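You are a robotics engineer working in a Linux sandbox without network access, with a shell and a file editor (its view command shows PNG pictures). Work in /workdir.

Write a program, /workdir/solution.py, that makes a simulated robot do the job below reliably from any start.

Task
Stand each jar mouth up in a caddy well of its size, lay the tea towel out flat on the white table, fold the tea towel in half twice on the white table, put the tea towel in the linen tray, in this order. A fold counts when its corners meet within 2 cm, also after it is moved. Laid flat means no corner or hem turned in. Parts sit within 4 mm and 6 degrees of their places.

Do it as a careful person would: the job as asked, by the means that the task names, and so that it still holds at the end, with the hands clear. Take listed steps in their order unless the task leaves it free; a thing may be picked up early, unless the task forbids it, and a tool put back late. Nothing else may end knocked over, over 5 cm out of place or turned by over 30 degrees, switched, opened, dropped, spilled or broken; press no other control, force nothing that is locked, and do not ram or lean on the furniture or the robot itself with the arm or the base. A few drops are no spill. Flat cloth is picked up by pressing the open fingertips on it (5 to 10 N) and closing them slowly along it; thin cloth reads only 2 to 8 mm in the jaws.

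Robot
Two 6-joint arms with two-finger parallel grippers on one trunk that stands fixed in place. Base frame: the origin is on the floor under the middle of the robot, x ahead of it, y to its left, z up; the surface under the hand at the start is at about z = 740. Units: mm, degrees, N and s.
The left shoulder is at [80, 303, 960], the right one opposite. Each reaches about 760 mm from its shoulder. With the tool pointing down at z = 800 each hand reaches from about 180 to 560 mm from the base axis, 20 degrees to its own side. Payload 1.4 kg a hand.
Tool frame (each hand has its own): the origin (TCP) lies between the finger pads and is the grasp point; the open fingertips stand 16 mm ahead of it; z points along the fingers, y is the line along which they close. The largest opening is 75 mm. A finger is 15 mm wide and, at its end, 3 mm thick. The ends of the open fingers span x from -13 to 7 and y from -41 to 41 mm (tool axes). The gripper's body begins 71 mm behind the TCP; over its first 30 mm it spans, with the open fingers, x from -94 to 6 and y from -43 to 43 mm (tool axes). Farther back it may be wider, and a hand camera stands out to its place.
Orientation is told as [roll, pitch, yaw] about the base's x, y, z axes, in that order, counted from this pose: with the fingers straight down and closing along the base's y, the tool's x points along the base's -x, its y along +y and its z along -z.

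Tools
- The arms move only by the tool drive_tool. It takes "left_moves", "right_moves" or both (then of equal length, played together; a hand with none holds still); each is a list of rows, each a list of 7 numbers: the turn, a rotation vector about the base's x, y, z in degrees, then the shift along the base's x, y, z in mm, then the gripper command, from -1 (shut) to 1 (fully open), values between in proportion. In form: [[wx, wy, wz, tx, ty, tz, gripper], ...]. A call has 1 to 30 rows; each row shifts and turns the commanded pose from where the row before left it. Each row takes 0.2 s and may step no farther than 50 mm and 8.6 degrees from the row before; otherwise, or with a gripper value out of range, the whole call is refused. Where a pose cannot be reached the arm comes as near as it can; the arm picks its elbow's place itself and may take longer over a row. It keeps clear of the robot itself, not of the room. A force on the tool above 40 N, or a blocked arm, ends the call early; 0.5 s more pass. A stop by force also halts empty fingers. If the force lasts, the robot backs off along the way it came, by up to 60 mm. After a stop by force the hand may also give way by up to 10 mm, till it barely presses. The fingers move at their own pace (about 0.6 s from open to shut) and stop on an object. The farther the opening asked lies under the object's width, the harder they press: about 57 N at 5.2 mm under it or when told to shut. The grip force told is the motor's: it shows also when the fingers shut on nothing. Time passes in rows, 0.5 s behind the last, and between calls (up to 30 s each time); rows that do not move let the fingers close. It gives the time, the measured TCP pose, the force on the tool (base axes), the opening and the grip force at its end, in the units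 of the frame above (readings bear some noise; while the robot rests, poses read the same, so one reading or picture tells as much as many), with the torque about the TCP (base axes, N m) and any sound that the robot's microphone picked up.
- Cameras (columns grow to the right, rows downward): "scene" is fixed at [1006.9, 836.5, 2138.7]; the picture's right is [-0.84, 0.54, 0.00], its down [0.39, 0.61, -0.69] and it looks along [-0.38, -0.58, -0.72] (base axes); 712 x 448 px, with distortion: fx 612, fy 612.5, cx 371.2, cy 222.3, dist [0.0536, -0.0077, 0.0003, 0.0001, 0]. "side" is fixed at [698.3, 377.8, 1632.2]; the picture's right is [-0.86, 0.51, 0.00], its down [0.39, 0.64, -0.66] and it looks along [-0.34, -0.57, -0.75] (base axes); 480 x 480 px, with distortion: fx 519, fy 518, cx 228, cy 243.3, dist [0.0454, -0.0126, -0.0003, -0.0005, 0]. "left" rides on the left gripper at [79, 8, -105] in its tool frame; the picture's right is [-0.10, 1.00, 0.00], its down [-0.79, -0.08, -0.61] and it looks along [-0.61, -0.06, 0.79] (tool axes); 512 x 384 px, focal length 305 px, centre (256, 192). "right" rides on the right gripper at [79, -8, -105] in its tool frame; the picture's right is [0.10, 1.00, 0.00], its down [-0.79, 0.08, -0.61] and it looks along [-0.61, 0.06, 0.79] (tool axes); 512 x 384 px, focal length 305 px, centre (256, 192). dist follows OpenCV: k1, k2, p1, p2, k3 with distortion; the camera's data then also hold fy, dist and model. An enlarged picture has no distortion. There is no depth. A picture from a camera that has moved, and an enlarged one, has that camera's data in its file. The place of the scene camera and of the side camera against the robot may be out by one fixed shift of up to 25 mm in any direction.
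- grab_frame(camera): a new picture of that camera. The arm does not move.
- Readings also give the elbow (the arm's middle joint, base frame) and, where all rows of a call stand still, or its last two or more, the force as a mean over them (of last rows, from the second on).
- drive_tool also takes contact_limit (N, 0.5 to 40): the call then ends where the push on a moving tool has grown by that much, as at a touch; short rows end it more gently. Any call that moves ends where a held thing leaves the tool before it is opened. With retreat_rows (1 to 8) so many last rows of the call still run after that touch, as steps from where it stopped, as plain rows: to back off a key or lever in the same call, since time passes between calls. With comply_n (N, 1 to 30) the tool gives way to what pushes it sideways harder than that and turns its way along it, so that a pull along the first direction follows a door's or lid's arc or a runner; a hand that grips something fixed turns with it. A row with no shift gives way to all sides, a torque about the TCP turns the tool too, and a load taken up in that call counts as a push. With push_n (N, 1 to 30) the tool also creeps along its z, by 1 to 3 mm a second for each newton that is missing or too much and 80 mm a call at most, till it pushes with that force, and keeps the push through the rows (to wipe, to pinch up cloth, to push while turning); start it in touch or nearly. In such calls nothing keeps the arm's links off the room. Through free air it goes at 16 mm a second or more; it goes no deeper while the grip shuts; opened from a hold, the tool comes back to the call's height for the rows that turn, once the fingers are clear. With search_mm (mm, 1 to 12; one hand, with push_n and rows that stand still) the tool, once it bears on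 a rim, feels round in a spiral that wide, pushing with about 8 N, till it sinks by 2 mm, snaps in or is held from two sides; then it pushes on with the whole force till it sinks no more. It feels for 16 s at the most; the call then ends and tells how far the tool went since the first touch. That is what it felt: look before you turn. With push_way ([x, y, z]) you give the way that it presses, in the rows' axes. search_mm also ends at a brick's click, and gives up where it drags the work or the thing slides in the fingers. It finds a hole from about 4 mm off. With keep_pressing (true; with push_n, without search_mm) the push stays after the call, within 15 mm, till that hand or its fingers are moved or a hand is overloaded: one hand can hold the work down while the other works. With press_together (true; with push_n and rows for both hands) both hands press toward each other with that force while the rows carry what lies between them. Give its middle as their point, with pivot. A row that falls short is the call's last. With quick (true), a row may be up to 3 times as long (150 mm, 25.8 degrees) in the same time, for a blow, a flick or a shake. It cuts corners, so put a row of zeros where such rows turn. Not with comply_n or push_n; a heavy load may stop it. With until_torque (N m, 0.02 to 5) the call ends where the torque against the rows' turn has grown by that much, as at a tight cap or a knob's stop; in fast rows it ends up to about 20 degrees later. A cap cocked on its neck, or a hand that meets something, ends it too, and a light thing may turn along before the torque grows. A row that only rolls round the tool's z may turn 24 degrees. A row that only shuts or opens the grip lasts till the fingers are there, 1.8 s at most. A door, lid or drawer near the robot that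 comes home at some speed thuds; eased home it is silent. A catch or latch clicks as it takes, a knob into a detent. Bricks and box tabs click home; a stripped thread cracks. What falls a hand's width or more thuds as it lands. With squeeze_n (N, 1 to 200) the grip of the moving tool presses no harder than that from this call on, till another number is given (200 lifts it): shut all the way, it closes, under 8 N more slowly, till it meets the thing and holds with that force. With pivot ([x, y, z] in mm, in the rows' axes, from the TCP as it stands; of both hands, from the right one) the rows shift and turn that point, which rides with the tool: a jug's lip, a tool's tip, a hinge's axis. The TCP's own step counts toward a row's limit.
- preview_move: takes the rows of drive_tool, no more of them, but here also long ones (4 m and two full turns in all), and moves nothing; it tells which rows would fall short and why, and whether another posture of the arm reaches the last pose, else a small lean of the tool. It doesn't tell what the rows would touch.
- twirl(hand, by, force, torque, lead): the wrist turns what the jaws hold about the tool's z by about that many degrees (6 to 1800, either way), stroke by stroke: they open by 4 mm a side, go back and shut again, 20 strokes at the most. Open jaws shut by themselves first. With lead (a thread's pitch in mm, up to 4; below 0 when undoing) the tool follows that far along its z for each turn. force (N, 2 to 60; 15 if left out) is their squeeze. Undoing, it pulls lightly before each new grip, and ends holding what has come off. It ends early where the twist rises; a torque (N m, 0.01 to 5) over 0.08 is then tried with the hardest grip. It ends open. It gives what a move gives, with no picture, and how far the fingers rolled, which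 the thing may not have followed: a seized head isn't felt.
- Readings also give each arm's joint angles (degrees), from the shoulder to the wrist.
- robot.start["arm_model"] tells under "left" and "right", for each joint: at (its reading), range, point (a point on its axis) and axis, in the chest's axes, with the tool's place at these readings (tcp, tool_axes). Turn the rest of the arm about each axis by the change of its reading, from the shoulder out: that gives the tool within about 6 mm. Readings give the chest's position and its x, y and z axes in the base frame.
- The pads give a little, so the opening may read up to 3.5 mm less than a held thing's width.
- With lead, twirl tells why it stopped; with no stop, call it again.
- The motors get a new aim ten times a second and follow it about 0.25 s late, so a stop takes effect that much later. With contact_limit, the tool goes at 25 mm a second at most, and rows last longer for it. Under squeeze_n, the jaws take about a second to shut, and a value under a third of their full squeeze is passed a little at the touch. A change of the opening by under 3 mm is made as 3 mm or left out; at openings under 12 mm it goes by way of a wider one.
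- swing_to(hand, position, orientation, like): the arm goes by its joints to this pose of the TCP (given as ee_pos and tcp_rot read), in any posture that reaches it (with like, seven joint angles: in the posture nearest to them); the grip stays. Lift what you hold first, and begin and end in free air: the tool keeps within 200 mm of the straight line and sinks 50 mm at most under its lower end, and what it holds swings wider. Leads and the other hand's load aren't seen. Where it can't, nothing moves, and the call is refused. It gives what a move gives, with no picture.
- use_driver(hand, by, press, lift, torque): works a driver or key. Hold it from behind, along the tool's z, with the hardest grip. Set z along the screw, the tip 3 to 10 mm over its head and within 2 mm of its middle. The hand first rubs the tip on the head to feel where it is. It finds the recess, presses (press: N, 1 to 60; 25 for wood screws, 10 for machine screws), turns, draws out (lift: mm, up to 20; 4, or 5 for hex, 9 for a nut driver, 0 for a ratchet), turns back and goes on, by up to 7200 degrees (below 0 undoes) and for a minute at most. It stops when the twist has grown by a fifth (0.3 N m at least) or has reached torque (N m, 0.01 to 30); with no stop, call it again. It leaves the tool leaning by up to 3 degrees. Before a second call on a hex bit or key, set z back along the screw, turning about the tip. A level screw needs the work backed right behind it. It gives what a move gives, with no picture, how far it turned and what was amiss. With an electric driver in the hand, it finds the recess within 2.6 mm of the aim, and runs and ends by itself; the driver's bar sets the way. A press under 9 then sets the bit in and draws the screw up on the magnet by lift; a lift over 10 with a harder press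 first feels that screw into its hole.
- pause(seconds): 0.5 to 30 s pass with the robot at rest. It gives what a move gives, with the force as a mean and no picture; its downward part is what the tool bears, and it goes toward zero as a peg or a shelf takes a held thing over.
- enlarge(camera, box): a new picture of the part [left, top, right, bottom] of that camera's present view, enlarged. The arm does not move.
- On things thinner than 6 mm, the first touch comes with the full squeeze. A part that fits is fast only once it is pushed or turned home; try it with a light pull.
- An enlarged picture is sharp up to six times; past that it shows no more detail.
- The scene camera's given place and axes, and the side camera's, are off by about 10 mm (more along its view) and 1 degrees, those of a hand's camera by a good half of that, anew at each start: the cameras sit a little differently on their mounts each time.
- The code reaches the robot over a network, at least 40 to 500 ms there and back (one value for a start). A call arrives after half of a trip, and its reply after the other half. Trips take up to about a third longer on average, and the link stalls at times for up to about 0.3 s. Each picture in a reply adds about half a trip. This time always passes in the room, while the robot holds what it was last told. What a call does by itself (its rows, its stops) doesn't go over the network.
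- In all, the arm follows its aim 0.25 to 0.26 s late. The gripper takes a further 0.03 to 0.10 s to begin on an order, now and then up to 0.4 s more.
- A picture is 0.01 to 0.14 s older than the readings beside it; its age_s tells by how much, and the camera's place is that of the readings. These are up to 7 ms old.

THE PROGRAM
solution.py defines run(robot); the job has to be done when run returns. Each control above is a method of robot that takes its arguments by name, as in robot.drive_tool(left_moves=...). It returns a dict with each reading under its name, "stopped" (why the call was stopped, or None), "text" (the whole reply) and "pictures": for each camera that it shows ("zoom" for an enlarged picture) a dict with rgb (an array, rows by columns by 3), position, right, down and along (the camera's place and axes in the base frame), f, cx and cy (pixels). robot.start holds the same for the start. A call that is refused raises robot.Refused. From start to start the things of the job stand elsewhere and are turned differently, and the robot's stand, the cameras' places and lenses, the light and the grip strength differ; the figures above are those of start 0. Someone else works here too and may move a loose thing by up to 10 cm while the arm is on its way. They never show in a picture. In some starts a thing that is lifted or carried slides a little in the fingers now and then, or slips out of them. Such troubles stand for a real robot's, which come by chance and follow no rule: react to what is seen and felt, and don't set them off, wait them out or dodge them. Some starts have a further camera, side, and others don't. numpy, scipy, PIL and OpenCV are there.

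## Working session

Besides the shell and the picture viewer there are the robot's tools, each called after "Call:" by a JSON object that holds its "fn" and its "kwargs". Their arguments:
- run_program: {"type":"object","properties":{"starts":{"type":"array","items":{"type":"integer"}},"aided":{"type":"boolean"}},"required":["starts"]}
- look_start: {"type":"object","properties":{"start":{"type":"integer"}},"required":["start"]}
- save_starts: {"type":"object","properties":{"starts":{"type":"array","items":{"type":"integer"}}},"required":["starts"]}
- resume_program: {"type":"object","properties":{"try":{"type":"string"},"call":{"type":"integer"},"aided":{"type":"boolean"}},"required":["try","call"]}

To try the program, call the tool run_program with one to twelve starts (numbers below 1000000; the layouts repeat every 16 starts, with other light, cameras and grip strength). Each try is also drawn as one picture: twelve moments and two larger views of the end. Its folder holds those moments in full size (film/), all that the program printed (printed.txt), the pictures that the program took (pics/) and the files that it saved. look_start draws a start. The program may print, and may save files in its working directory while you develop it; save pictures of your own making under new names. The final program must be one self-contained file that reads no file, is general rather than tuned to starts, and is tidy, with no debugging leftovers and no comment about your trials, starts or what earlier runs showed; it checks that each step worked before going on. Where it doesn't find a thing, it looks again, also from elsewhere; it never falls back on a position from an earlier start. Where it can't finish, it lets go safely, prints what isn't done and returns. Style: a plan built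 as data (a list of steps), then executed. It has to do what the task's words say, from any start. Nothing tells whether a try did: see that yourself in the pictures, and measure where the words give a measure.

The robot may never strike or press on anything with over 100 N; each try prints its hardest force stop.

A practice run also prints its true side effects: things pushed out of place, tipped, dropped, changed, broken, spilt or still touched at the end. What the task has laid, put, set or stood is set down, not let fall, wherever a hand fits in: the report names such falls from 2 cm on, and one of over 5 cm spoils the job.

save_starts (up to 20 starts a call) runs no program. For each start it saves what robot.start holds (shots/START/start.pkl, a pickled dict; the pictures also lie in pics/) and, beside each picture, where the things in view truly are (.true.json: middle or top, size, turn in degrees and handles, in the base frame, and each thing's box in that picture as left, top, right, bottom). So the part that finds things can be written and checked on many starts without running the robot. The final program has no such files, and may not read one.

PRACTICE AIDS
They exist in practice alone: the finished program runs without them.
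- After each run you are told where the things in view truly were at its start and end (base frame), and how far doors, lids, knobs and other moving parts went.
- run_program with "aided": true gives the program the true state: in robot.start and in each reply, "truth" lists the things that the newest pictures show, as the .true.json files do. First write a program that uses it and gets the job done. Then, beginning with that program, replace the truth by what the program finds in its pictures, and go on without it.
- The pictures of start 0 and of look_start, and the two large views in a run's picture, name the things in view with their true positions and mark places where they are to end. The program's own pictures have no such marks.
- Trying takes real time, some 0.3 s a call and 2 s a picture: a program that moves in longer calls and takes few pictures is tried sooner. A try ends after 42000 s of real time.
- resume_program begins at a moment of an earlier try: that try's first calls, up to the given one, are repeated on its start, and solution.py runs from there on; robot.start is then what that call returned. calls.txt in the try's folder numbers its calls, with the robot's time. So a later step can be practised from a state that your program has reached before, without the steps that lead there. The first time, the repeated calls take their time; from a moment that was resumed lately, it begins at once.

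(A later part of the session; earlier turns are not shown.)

View /workdir/view/a.png

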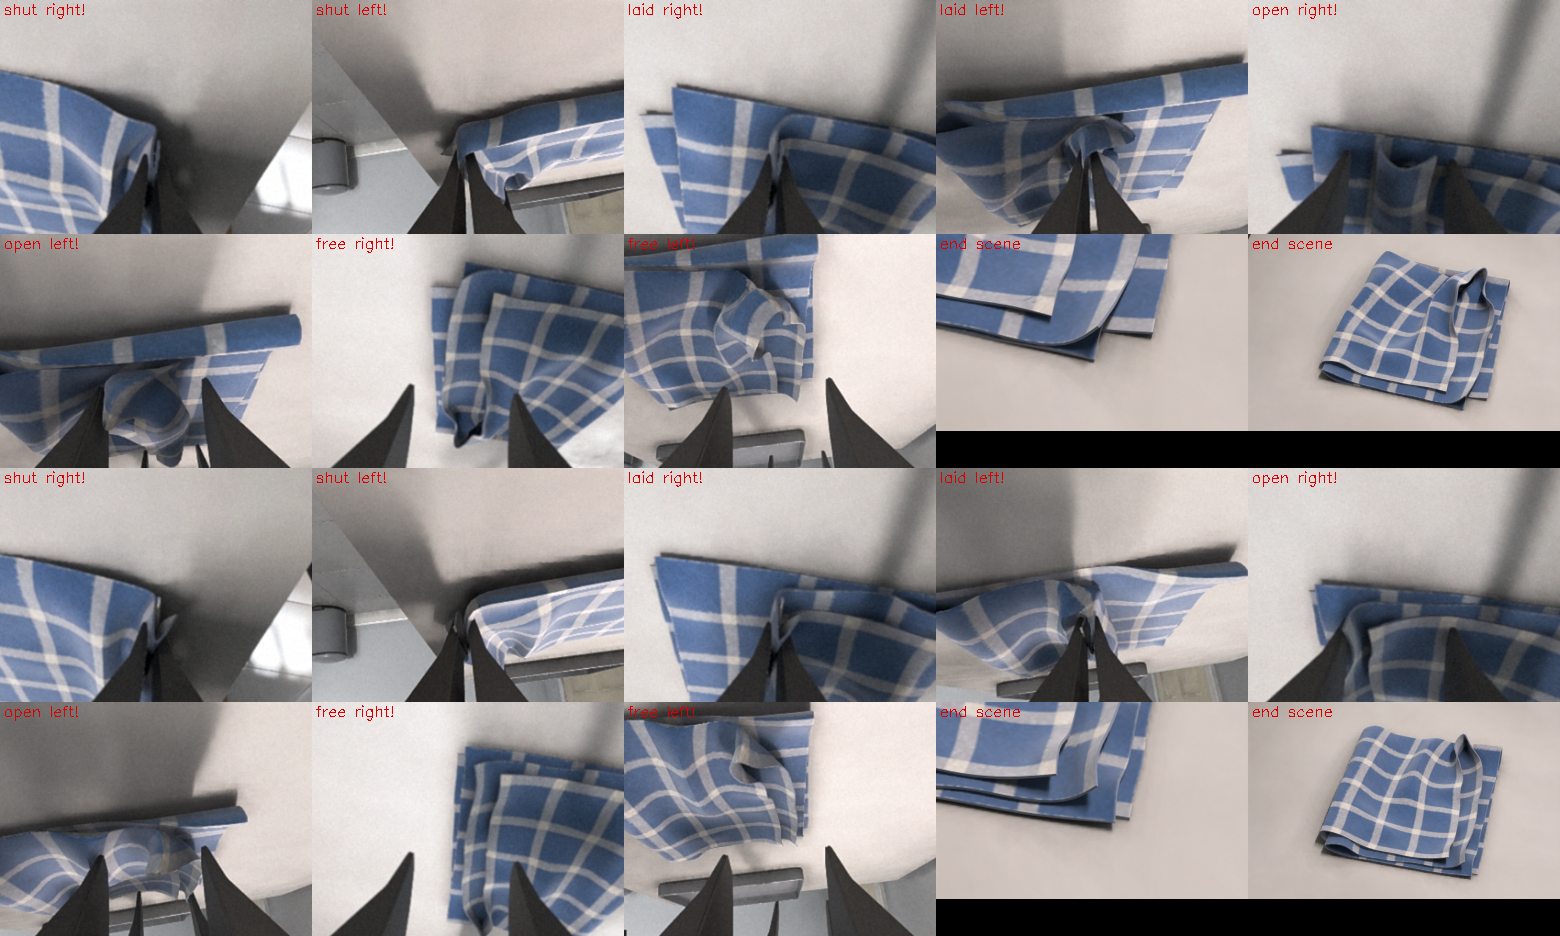

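```bash
cd /workdir
cat > /tmp/e.py <<'F'
import sys; sys.path.insert(0,'/workdir/dev'); from ed import *
sub('20_rig.py',
('''    def follow(self, paths, speed=1.0, press=0.0, rest=1, sliding=False):
        """Runs equally long joint paths together; `press` is a downward force at their end."""
''','''    def follow(self, paths, speed=1.0, press=0.0, rest=1, sliding=False, opening=None):
        """Runs equally long joint paths together; `press` is a downward force and `opening` that of the jaws at their end."""
'''),
('''        fault = self.send(aims)
        if fault and any''','''        shares = np.pad(wanted / wanted[-1], (1, rest), constant_values=(0, 1))[:-1]
        fault = self.send(aims, opening and arm.opening + shares * (opening - arm.opening))
        if fault and any'''))
sub('72_towel_haul.py',
('''    tilt: float = 0.0
''','''    tilt: float = 0.0
    lean: float = 0.0
'''),
('''+ 0.3 * lean ** 2) * (3''','''+ (4 if kind.lean else 0.3) * (lean - kind.lean) ** 2) * (3'''))
F
python3 /tmp/e.py
cat > dev/kit5.py <<'F'
class Over(Haul):
    hold,loose,lift,part=5.0,18,3,3
    def press(h,arms,force):
        super().press(arms,force); h.landed={p.arm:at_height(p.arm.tip-p.arm.tip_at(h.paths[p.arm][SUBSTEPS]),0.) for p in h.pulls}
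    def gather(h,arms):
        rig,kind,aims,st=h.rig,h.kind,{},h.station
        say('pressed',hands(st))
        for pull in h.pulls:
            arm=pull.arm; line=-at_height(inward_of(pull),0.)
            aims[arm]=arm.aim+np.outer(np.linspace(0.3,1,5),arm.shift_tip(arm.joints,-kind.lead*(1-h.loose/kind.opening)*line)-arm.joints)
        for first in (0,4,4):
            with suppress(Slip):
                if not rig.send({arm:aims[arm][first:] for arm in arms},np.linspace(kind.opening,h.loose,5)[first:]): break
        tell(st,'arch',hands(st))
        goals={arm:arm.shift_tip(arm.joints,h.lift*UP) for arm in arms}
        with suppress(Slip): rig.follow({a:[q] for a,q in goals.items()},rest=2); rig.settle(goals,within=2,tries=2)
        for k in range(3):
            with suppress(Slip):
                rig.set_jaws(dict.fromkeys(arms,h.hold)); break
        tell(st,'shut',hands(st))
    def carry(h):
        pull,way,st=h.pulls[0],-heading(h.pulls[0].outward[0]),h.station
        top,look,last=(TOP+1)*SUBSTEPS,(TOP+3)*SUBSTEPS,-2*SUBSTEPS-1
        one,two=[p.arm for p in h.pulls]; line=unit(at_height(two.tip-one.tip,0.)); span=norm(one.tip-two.tip)+h.part
        h.paths[two]=h.shifted(two,slice(None),line*(span-h.span(2*SUBSTEPS)))
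        h.advance(2*SUBSTEPS,top,speed=.4); tell(st,'top',round(span),round(norm(one.tip-two.tip)))
        h.advance(top,look,speed=.4); miss=h.landed[one]
        goal=pull.track[-1]+h.sight(one,pull.marks[1],26)+miss-2*way*(miss@way)
        shift=at_height(goal-one.tip_at(h.paths[one][last]),0.)
        for arm,path in h.paths.items(): path[look:]=h.shifted(arm,slice(look,None),shift)
        h.advance(look,last,speed=.3); h.rig.settle({a:p[last] for a,p in h.paths.items()},within=2.5,tries=2); tell(st,'laid',hands(st))
    def release(h,opening=50):
        rig=h.rig; shift={p.arm:at_height(inward_of(p),0.)*(opening-p.arm.width)/2 for p in h.pulls}
        with suppress(Slip): rig.follow({a:[h.shifted(a,-2*SUBSTEPS-1,s)] for a,s in shift.items()},speed=.2,opening=opening)
        tell(h.station,'opened',hands(h.station)); film(h.station,None,[p.arm.name+'!' for p in h.pulls],'open')
        rig.follow({a:a.shift_tip(p[-2*SUBSTEPS:],shift[a]) for a,p in h.paths.items()},speed=.3)
def hands(st): return [(a.name[0],(a.tip-[0,0,740]).round(),round(float(abs(a.pose[1][2,1])/DEG)),round(float(np.arcsin(a.pose[1][2,0])/DEG)),round(a.force[2]),a.width,round(a.grip_force)) for a in st.arms]
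def tell(st,label,*a): say(label,*a,*state(st)[:2]); return towel_truth(st,SPY)
F
sed -i "s/'kit4'))/'kit4','kit5'))/" build.py
sed -i "s/tracks\[1\]\[TOP+1:\]+=14\*inward/pass/" dev/kit4.py
cat > dev/x_r.py <<'F'
def experiment(robot):
    st=take_over(robot,'/workdir/runs/026_start1/t325.pk'); watch_work(st,False); w=TowelWork(st); lenient(); true_sight(st); rig=st.rig; n=variant()
    w.pale,w.creases=np.array([-.62,.78,0]),[np.array([0,1.,0])]; st.room.towel=table_points(st.room.table)[:,:2]
    s,cant,force,Over.hold,insets=[(46,3.2,5,5.5,(18,20)),(46,3.2,5,4.0,(18,30))][n]
    tw=w.towel; q=true_box(st,tw); k=replace(DOUBLE_HEM_PINCH,opening=s+10,lead=-s/2,cant=cant*DEG,force=force,drop=16,bulk=1,lean=20*DEG)
    h=best_of(Over,st,hem_overs(st,q,w.pale,w.creases[0],k,s,14,(25,10),insets=insets,end=np.array([1,0,0])))
    way=unit(at_height(h.pulls[0].sweep,0.)); around=surroundings(np.array([p.track[k] for p in h.pulls for k in (4,-1)]),80); cams=[p.arm.name+'!' for p in h.pulls]
    h.approach(tw); h.pinch(); film(st,around,cams,'shut')
    h.carry(); film(st,around,cams,'laid'); h.release(); c=loc(st,way,'free'); film(st,around,cams,'free')
    st.park(); film(st,surroundings(c.mean(0),45),['scene'],'end');  film(st,surroundings(c.mean(0)+[-80,90,0],125),['scene'],'end')
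F
python3 build.py x_r.py; echo 0 > /tmp/variant;  timeout 300 python3 dev/fake.py 1 runs/026_start1/t325.pk 2>&1 | tail -3; grep -v "^\[.*sight" /tmp/fake_start1/out.txt | tail -12 | cut -c1-150; echo 0 > /tmp/variant
```

```text
3312 lines
[8 7s r1 c2] see_towel ('t008', 'area 0.75 seen 1.00 rag 14', 'sides', array([248., 373., 261., 347.]), 'err', array([177., 197., 143.,  88.]))
[8 7s r3 c3] c0.7 gap81 r [280 -73]>[546 -69] l [271 136]>[511 151]
[72 649s r3 c4] pressed [('l', array([295., 135., 199.]), 32, 42, 0, 56.0, 0), ('r', array([ 475., -140.,  116.]), 30, -20, 0, 56.0, 0)]
[73 651s r3 c4] arch [('l', array([200., 121., 216.]), 53, 11, 0, 18.0, 0), ('r', array([ 471., -134.,  128.]), 30, -21, 0, 18.0, 0)] [[498, -9, 5], [
[78 678s r3 c4] shut [('l', array([280., 254., 517.]), 8, -62, 0, 5.500000000000002, 0), ('r', array([ 483., -146.,  145.]), 26, -13, 0, 5.50000000000
[78 678s r3 c4] pinch ([array([-10.,  -9., 145.]), array([-15., 116., 517.])], ([[498, -9, 5], [476, -156, 15], [518, -58, 59], [550, 125, 1]], [149, 
[83 714s r3 c4] top 586 384 [[498, -9, 5], [476, -156, 15], [518, -58, 59], [550, 125, 1]] [149, 194, 144, 116, 76, 291]
[95 814s r3 c4] laid [('l', array([158., 383.,  86.]), 38, -9, 0, 5.500000000000002, 0), ('r', array([ -10., -394.,   21.]), 31, 31, 0, 5.500000000000
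[103 878s r3 c4] opened [('l', array([181., 310., 230.]), 54, 8, 0, 50.0, 0), ('r', array([372., -72., 208.]), 24, -30, 0, 50.0, 0)] [[498, -9, 5], [4
[110 927s r3 c4] free [[498, -9, 5], [476, -156, 15], [518, -58, 59], [550, 125, 1]] [149, 194, 144, 116, 76, 291]
[110 927s r3 c4]     local [[-12, 16, -15], [-40, -130, -5], [7, -33, 39], [45, 148, -19]]
[117 945s r3 c4] END maxrss 294
```

Call:
{"fn": "resume_program", "kwargs": {"try": "053_start1", "call": 377, "aided": true}}

```text
start 1: the program ran to its end; ended at 863 s after 46 calls; force stops 0; side effects: none; picture: runs/063_start1/film.png
truly, at the start (base frame, mm): jar caddy middle [563.0, 397.0, 757.0], turned -108.0 degrees; small washed jar middle [315.0, 358.0, 773.0], turned 122.0 degrees; small washed jar middle [332.0, 94.0, 773.0], turned -70.0 degrees; large washed jar middle [498.0, 188.0, 787.0], turned 0.0 degrees; large washed jar middle [415.0, 139.0, 787.0], turned -31.0 degrees; tea towel middle [500.0, -30.0, 761.0], its own corners [[495.0, -18.0, 745.0], [471.0, -165.0, 755.0], [515.0, -67.0, 799.0], [549.0, 115.0, 741.0]], 24% lying open; white table top [542.0, -35.0, 740.0], turned 90.0 degrees; tray top [442.0, -355.0, 744.0], turned -90.0 degrees; linen tray middle [442.0, -355.0, 752.0], turned -90.0 degrees
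truly, at the end (base frame, mm): jar caddy middle [559.0, 400.0, 757.0], turned -108.0 degrees; small washed jar middle [512.0, 415.0, 783.0], turned 52.0 degrees; small washed jar middle [453.0, 433.0, 783.0], turned -5.0 degrees; large washed jar middle [581.0, 392.0, 797.0], turned 5.0 degrees; large washed jar middle [655.0, 369.0, 797.0], turned -1.0 degrees; tea towel middle [473.0, -7.0, 745.0], its own corners [[503.0, -109.0, 760.0], [545.0, -104.0, 757.0], [547.0, -105.0, 741.0], [571.0, -80.0, 747.0]], 28% lying open; white table top [542.0, -35.0, 740.0], turned 90.0 degrees; tray top [442.0, -355.0, 744.0], turned -90.0 degrees; linen tray middle [442.0, -355.0, 752.0], turned -90.0 degrees
```

Call:
{"fn": "resume_program", "kwargs": {"try": "053_start1", "call": 377, "aided": true}}

```text
start 1: the program ran to its end; ended at 864 s after 43 calls; force stops 0; side effects: none; picture: runs/064_start1/film.png
truly, at the start (base frame, mm): jar caddy middle [563.0, 397.0, 757.0], turned -108.0 degrees; small washed jar middle [315.0, 358.0, 773.0], turned 122.0 degrees; small washed jar middle [332.0, 94.0, 773.0], turned -70.0 degrees; large washed jar middle [498.0, 188.0, 787.0], turned 0.0 degrees; large washed jar middle [415.0, 139.0, 787.0], turned -31.0 degrees; tea towel middle [500.0, -30.0, 761.0], its own corners [[495.0, -18.0, 745.0], [471.0, -165.0, 755.0], [515.0, -67.0, 799.0], [549.0, 115.0, 741.0]], 24% lying open; white table top [542.0, -35.0, 740.0], turned 90.0 degrees; tray top [442.0, -355.0, 744.0], turned -90.0 degrees; linen tray middle [442.0, -355.0, 752.0], turned -90.0 degrees
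truly, at the end (base frame, mm): jar caddy middle [559.0, 400.0, 757.0], turned -108.0 degrees; small washed jar middle [512.0, 415.0, 783.0], turned 52.0 degrees; small washed jar middle [453.0, 433.0, 783.0], turned -5.0 degrees; large washed jar middle [581.0, 392.0, 797.0], turned 5.0 degrees; large washed jar middle [655.0, 369.0, 797.0], turned -1.0 degrees; tea towel middle [481.0, 11.0, 746.0], its own corners [[422.0, -45.0, 758.0], [561.0, -73.0, 764.0], [570.0, -79.0, 746.0], [574.0, -71.0, 741.0]], 26% lying open; white table top [542.0, -35.0, 740.0], turned 90.0 degrees; tray top [442.0, -355.0, 744.0], turned -90.0 degrees; linen tray middle [442.0, -355.0, 752.0], turned -90.0 degrees
```

```bash
cd /workdir; dev/r2.sh 2
```

```text
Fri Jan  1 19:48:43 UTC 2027
runs/063_start1/
VARIANT 0
c1.8 gap48 r [292 -82]>[496 -69] l [270 68]>[478 83]
sight right 0.95 [-7.1 1.5] true [-0.5 0. ]
sight left 0.89 [-6.9 -2.5] true [-0.5 0. ]
pressed [l [292 70 2] 2 -30 17 55.8 0 r [312 -81 2] 3 -20 15 56.2 0]
arch [l [292 67 2] 4 -31 17 17.9 0 r [316 -78 3] 6 -21 14 17.9 2] [[316 -92 1] [313 -96 5] [591 -78 5] [595 -70 1]] [6 10 281 278 275 284]
send TROUBLE something slipped from the fingers
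shut [l [294 67 5] 4 -31 0 5.5 29 r [318 -75 9] 6 -22 0 5.1 1] [[320 -87 6] [319 -90 13] [560 -97 1] [586 -71 7]] [8 37 266 242 240 268]
top 147 150 [[393 -88 80] [392 -91 87] [550 -95 1] [574 -70 7]] [8 36 197 180 176 201]
sight right 0.72 [ -8.2 -12.6] true [ -7.9 -11.3]
laid [l [474 67 15] 3 -30 2 5.5 29 r [491 -81 18] 4 -20 1 5.1 1] [[494 -92 20] [493 -94 27] [551 -94 1] [574 -70 7]] [7 34 85 64 60 87]
opened [l [497 68 16] 3 -30 1 51.1 0 r [511 -79 16] 3 -20 0 48.4 0] [[482 -97 10] [494 -97 17] [551 -95 1] [574 -70 7]] [14 35 97 59 70 86]
free [[507 -100 20] [549 -94 17] [551 -95 1] [574 -70 7]] [42 35 75 16 48 37]
local [[-39 -7 9] [3 -5 6] [5 -6 -10] [31 18 -4]]
runs/064_start1/
VARIANT 1
c2.4 gap39 r [292 -82]>[496 -69] l [270 58]>[479 73]
sight right 0.95 [-7.1 1.5] true [-0.5 0. ]
sight left 0.9 [-7.9 -2.5] true [-0.5 0. ]
pressed [l [294 62 2] 2 -30 15 55.8 0 r [314 -82 3] 3 -20 14 56.2 0]
arch [l [292 59 2] 5 -31 17 17.9 0 r [315 -80 3] 6 -21 13 18.3 0] [[315 -89 1] [314 -96 3] [590 -80 4] [594 -72 1]] [7 9 279 276 275 281]
shut [l [291 56 6] 5 -31 0 5.1 15 r [314 -79 5] 5 -21 -1 3.5 1] [[314 -85 1] [316 -94 5] [585 -76 4] [588 -68 1]] [10 9 275 269 271 274]
top 139 140 [[315 -18 1] [392 -90 82] [572 -69 4] [577 -61 1]] [133 10 266 198 263 205]
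sight right 0.92 [10.5 8.7] true [15.8 14.9]
laid [l [498 82 17] 3 -30 2 5.1 16 r [515 -54 17] 4 -20 1 3.5 1] [[422 -36 20] [517 -68 21] [572 -69 5] [577 -61 1]] [101 10 158 57 155 64]
opened [l [517 86 16] 3 -30 1 49.1 0 r [534 -53 17] 3 -20 1 48.8 0] [[425 -38 18] [516 -70 8] [573 -69 5] [577 -61 1]] [97 10 155 57 152 62]
free [[425 -37 18] [564 -63 24] [573 -69 6] [577 -61 1]] [142 10 155 21 152 26]
local [[-108 28 6] [29 -8 12] [38 -14 -6] [42 -6 -11]]
```

View /workdir/view/a.png

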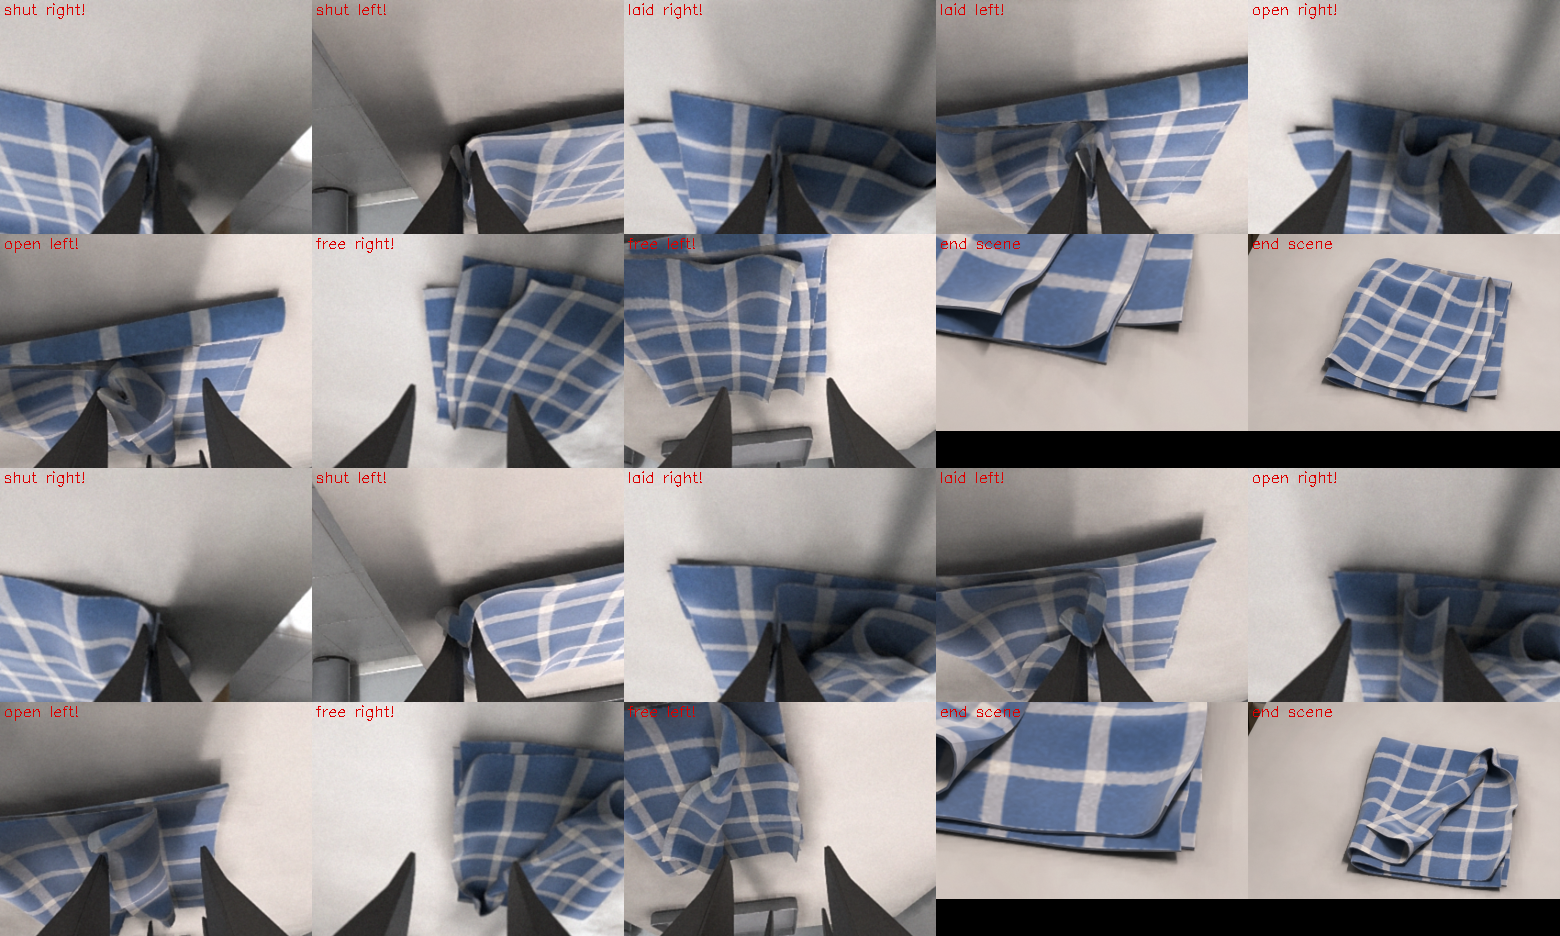

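```bash
cd /workdir
cat >> dev/kit5.py <<'F'
def z_track(start,end,way,hang,drop,drag=60,inset=15):
    """end = where the free hem comes to lie"""
    stops=np.array([[drag,hang+20],[drag-20,hang-6],[drag-135,.8*hang],[-168,.67*hang],[-188,.51*hang],[-150,138],[-100,118],[-55,80],[-28,48],[-inset-4,drop]])
    descent=end+np.outer(stops[:,0],way)+np.outer(stops[:,1],UP)
    rise=np.array([[0,0],[0.02,0.12],[0.22,0.45],[0.58,0.8],[1,1]])
    return np.vstack([start+(descent[0]-start)*rise[:,[0,0,1]],descent])
def z_folds(st,corners,closed,kind,s_open,s_closed,end,way,inset=15,pick=np.array([-1,0,0])):
    options=[]
    for side in np.argsort(side_lengths(corners))[:2]:
        a,b=np.roll(corners,-side,0)[:2]; along=unit(b-a)
        if left_of(along)@pick>0: continue
        s=(s_open,s_closed) if along@closed>0 else (s_closed,s_open)
        grips=np.array([a+s[0]*along,b-s[1]*along])+inset*left_of(along)
        for arms in itertools.permutations(st.arms):
            track=z_track(grips.mean(0),end,way,314-inset,kind.drop,inset=inset)
            pulls,crossing=laying_pulls(arms,grips,(-along,along),along,track,way,norm(grips[1]-grips[0])+25)
            options.append((crossing,pulls[::1 if along@closed>0 else -1],kind,True))
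    return options
class Zfold(Haul):
    def carry(h):
        st=h.station; top,look,last=(TOP+1)*SUBSTEPS,(TOP+8)*SUBSTEPS,-2*SUBSTEPS-1; pull=h.pulls[0]; way=unit(at_height(pull.track[-1]-pull.track[-2],0.))
        h.advance(2*SUBSTEPS,top); tell(st,'top',round(norm(st.arms[0].tip-st.arms[1].tip)))
        h.stretch(top,top+SUBSTEPS); tell(st,'taut',round(norm(st.arms[0].tip-st.arms[1].tip)),hands(st))
        film(st,surroundings(np.array([pull.track[TOP],at_height(pull.track[TOP],740.),h.pulls[1].track[TOP]]),70),['scene'],'hang')
        h.advance(top+SUBSTEPS,top+4*SUBSTEPS,speed=.45); tell(st,'back')
        h.advance(top+4*SUBSTEPS,look,speed=.4); c=tell(st,'look'); film(st,None,[p.arm.name+'!' for p in h.pulls],'look')
        free=c[np.argsort(c[:,2])[:2]]; shift=way*((free@way).max()-h.back-pull.track[-1]@way); say('shift',shift.round())
        for arm,path in h.paths.items(): path[look:]=h.shifted(arm,slice(look,None),shift)
        h.advance(look,last,speed=.3); h.rig.settle({a:p[last] for a,p in h.paths.items()},within=3,tries=1); tell(st,'laid',hands(st))
F
cat > dev/x_r.py <<'F'
def experiment(robot):
    st=take_over(robot,'/workdir/runs/026_start1/t325.pk'); watch_work(st,False); w=TowelWork(st); lenient(); rig=st.rig; n=variant()
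    st.room.towel=table_points(st.room.table)[:,:2]; Zfold.back=22
    tw=w.towel; q=true_box(st,tw); k=replace(DOUBLE_HEM_PINCH,opening=64,lead=32,cant=3.2*DEG,force=6,drop=30,bulk=1,strictness=6,within=3)
    way=np.array([-1.,0,0]); h=best_of(Zfold,st,z_folds(st,q,np.array([0,1.,0]),k,52,30,np.array([340.,5,740]),way))
    cams=[p.arm.name+'!' for p in h.pulls]
    h.approach(tw); h.pinch(); film(st,None,cams,'shut')
    h.carry(); film(st,None,cams[:1],'laid'); h.release(); c=loc(st,way,'free'); film(st,None,cams,'free')
    st.park(); film(st,surroundings(c.mean(0),45),['scene'],'end');  film(st,surroundings(c.mean(0)+[80,90,0],125),['scene'],'end')
F
python3 build.py x_r.py; echo 0 > /tmp/variant;  timeout 300 python3 dev/fake.py 1 runs/026_start1/t325.pk 2>&1 | tail -3; grep -v "^\[.*sight" /tmp/fake_start1/out.txt | tail -14 | cut -c1-110; echo 0 > /tmp/variant
```

```text
3340 lines
[2 0s r0 c1] VARIANT 0
[8 7s r1 c2] see_towel ('t008', 'area 0.75 seen 1.00 rag 14', 'sides', array([248., 373., 261., 347.]), 'err',
[8 7s r4 c5] c2.4 gap56 r [298 -38]>[359 -90] l [291 127]>[359 100]
[56 360s r4 c5] pinch ([array([-105.,  -21.,  391.]), array([  46., -153.,  388.])], ([[498, -9, 5], [476, -15
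[61 391s r4 c5] top 161 [[498, -9, 5], [476, -156, 15], [518, -58, 59], [550, 125, 1]] [149, 194, 144, 116, 76
[65 429s r4 c5] taut 168 [('l', array([326., -51., 535.]), 46, 24, 0, 3.2, 0), ('r', array([ 169., -111.,  525
[69 463s r4 c5] back [[498, -9, 5], [476, -156, 15], [518, -58, 59], [550, 125, 1]] [149, 194, 144, 116, 76, 2
[72 498s r4 c5] look [[498, -9, 5], [476, -156, 15], [518, -58, 59], [550, 125, 1]] [149, 194, 144, 116, 76, 2
[74 498s r4 c5] shift [161.  -0.  -0.]
[80 557s r4 c5] laid [('l', array([370., 148., 113.]), 11, 35, 0, 3.2, 0), ('r', array([ 236., -252.,   30.]),
[84 580s r4 c5] free [[498, -9, 5], [476, -156, 15], [518, -58, 59], [550, 125, 1]] [149, 194, 144, 116, 76, 2
[84 580s r4 c5]     local [[13, -16, -15], [35, 132, -5], [-8, 33, 39], [-40, -149, -19]]
[91 595s r4 c5] END maxrss 292
```

Call:
{"fn": "resume_program", "kwargs": {"try": "053_start1", "call": 377, "aided": true}}

```text
start 1: the program ran to its end; ended at 876 s after 40 calls; force stops 0; side effects: none; picture: runs/065_start1/film.png
truly, at the start (base frame, mm): jar caddy middle [563.0, 397.0, 757.0], turned -108.0 degrees; small washed jar middle [315.0, 358.0, 773.0], turned 122.0 degrees; small washed jar middle [332.0, 94.0, 773.0], turned -70.0 degrees; large washed jar middle [498.0, 188.0, 787.0], turned 0.0 degrees; large washed jar middle [415.0, 139.0, 787.0], turned -31.0 degrees; tea towel middle [500.0, -30.0, 761.0], its own corners [[495.0, -18.0, 745.0], [471.0, -165.0, 755.0], [515.0, -67.0, 799.0], [549.0, 115.0, 741.0]], 24% lying open; white table top [542.0, -35.0, 740.0], turned 90.0 degrees; tray top [442.0, -355.0, 744.0], turned -90.0 degrees; linen tray middle [442.0, -355.0, 752.0], turned -90.0 degrees
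truly, at the end (base frame, mm): jar caddy middle [559.0, 400.0, 757.0], turned -108.0 degrees; small washed jar middle [512.0, 415.0, 783.0], turned 52.0 degrees; small washed jar middle [453.0, 433.0, 783.0], turned -5.0 degrees; large washed jar middle [581.0, 392.0, 797.0], turned 5.0 degrees; large washed jar middle [655.0, 369.0, 797.0], turned -1.0 degrees; tea towel middle [517.0, -26.0, 754.0], its own corners [[465.0, -90.0, 742.0], [459.0, -96.0, 743.0], [506.0, -144.0, 745.0], [453.0, -103.0, 741.0]], 18% lying open; white table top [542.0, -35.0, 740.0], turned 90.0 degrees; tray top [442.0, -355.0, 744.0], turned -90.0 degrees; linen tray middle [442.0, -355.0, 752.0], turned -90.0 degrees
```

```bash
cd /workdir; sed -i 's/\\|^\\\[\[0-9\]\* \[0-9\]\*s\\\] pinch//' dev/r2.sh; dev/r2.sh 1
```

```text
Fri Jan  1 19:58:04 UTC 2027
runs/065_start1/
VARIANT 0
c4.0 gap31 r [306 -46]>[359 -61] l [293 60]>[359 71]
pinch [[-5 21 8] [ -6 -23 10]] [[291 -58 8] [288 -60 17] [598 -85 3] [603 -75 1]] [10 11 312 311 308 315] [2.0 60 4.3 12]
top 111 [[263 -45 305] [256 -47 310] [298 -134 116] [289 -103 84]] [9 45 230 217 212 235]
taut 133 [l [279 72 319] 18 -19 -2 2.0 60 r [279 -61 319] 18 -19 1 4.3 10] [[263 -55 308] [256 -57 313] [302 -131 115] [289 -104 85]] [9 42 230 216 211 235]
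back [[490 -55 191] [483 -57 196] [503 -134 5] [455 -94 1]] [9 63 197 207 202 201]
look [[423 -59 109] [417 -60 116] [509 -135 5] [457 -93 1]] [9 67 118 162 155 126]
shift [120. -0. -0]
laid [l [476 71 30] 18 0 1 2.0 60 r [478 -62 30] 3 0 0 4.3 10] [[462 -58 29] [458 -59 37] [510 -135 5] [457 -94 1]] [9 67 46 97 93 50]
free [[469 -81 2] [463 -87 3] [510 -135 5] [457 -94 1]] [9 67 18 67 68 9]
local [[6 -18 -1] [12 -12 0] [-36 35 2] [18 -5 -2]]
```

View /workdir/view/a.png

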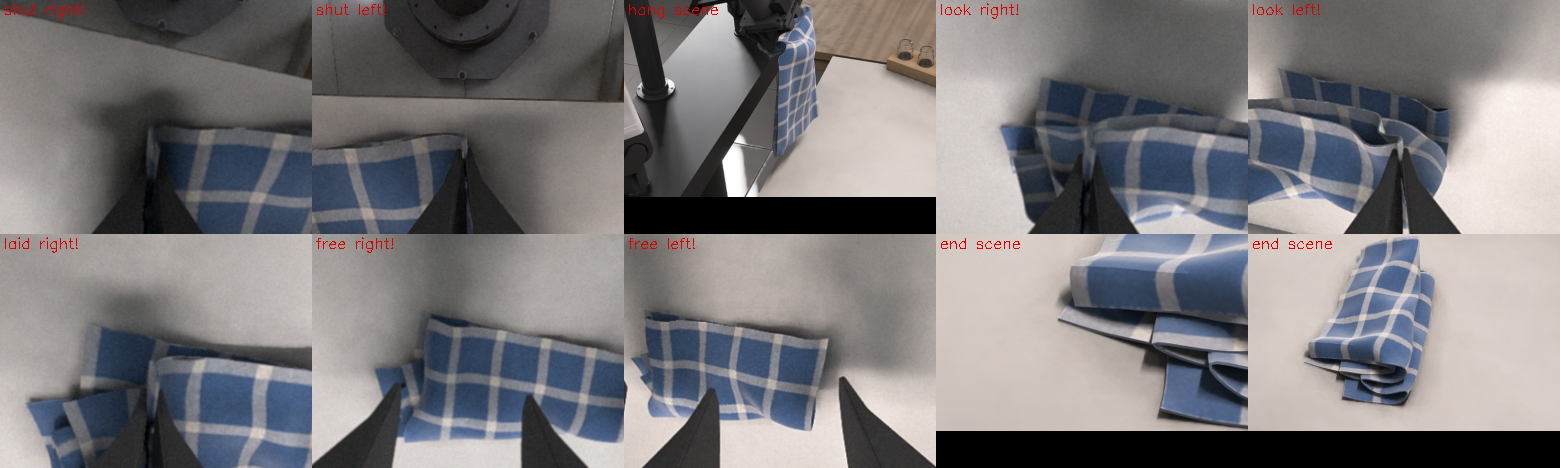

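```bash
cd /workdir; wc -l src/* dev/kit*.py dev/x_r.py; ls runs | tail -5
```

```text
   106 src/00_head.py
   195 src/10_arm.py
   144 src/20_rig.py
   144 src/30_view.py
   250 src/35_calib.py
   148 src/40_find.py
   145 src/42_jars_see.py
    99 src/43_close.py
    80 src/45_room.py
   160 src/50_station.py
   173 src/55_survey.py
   119 src/60_jar_plan.py
   252 src/62_jar_move.py
   221 src/70_towel_see.py
   306 src/72_towel_haul.py
   340 src/74_towel_steps.py
    41 src/80_plan.py
    10 dev/kit.py
     7 dev/kit2.py
    42 dev/kit3.py
   166 dev/kit4.py
    67 dev/kit5.py
     9 dev/x_r.py
  3224 total
061_start1
062_start1
063_start1
064_start1
065_start1
```

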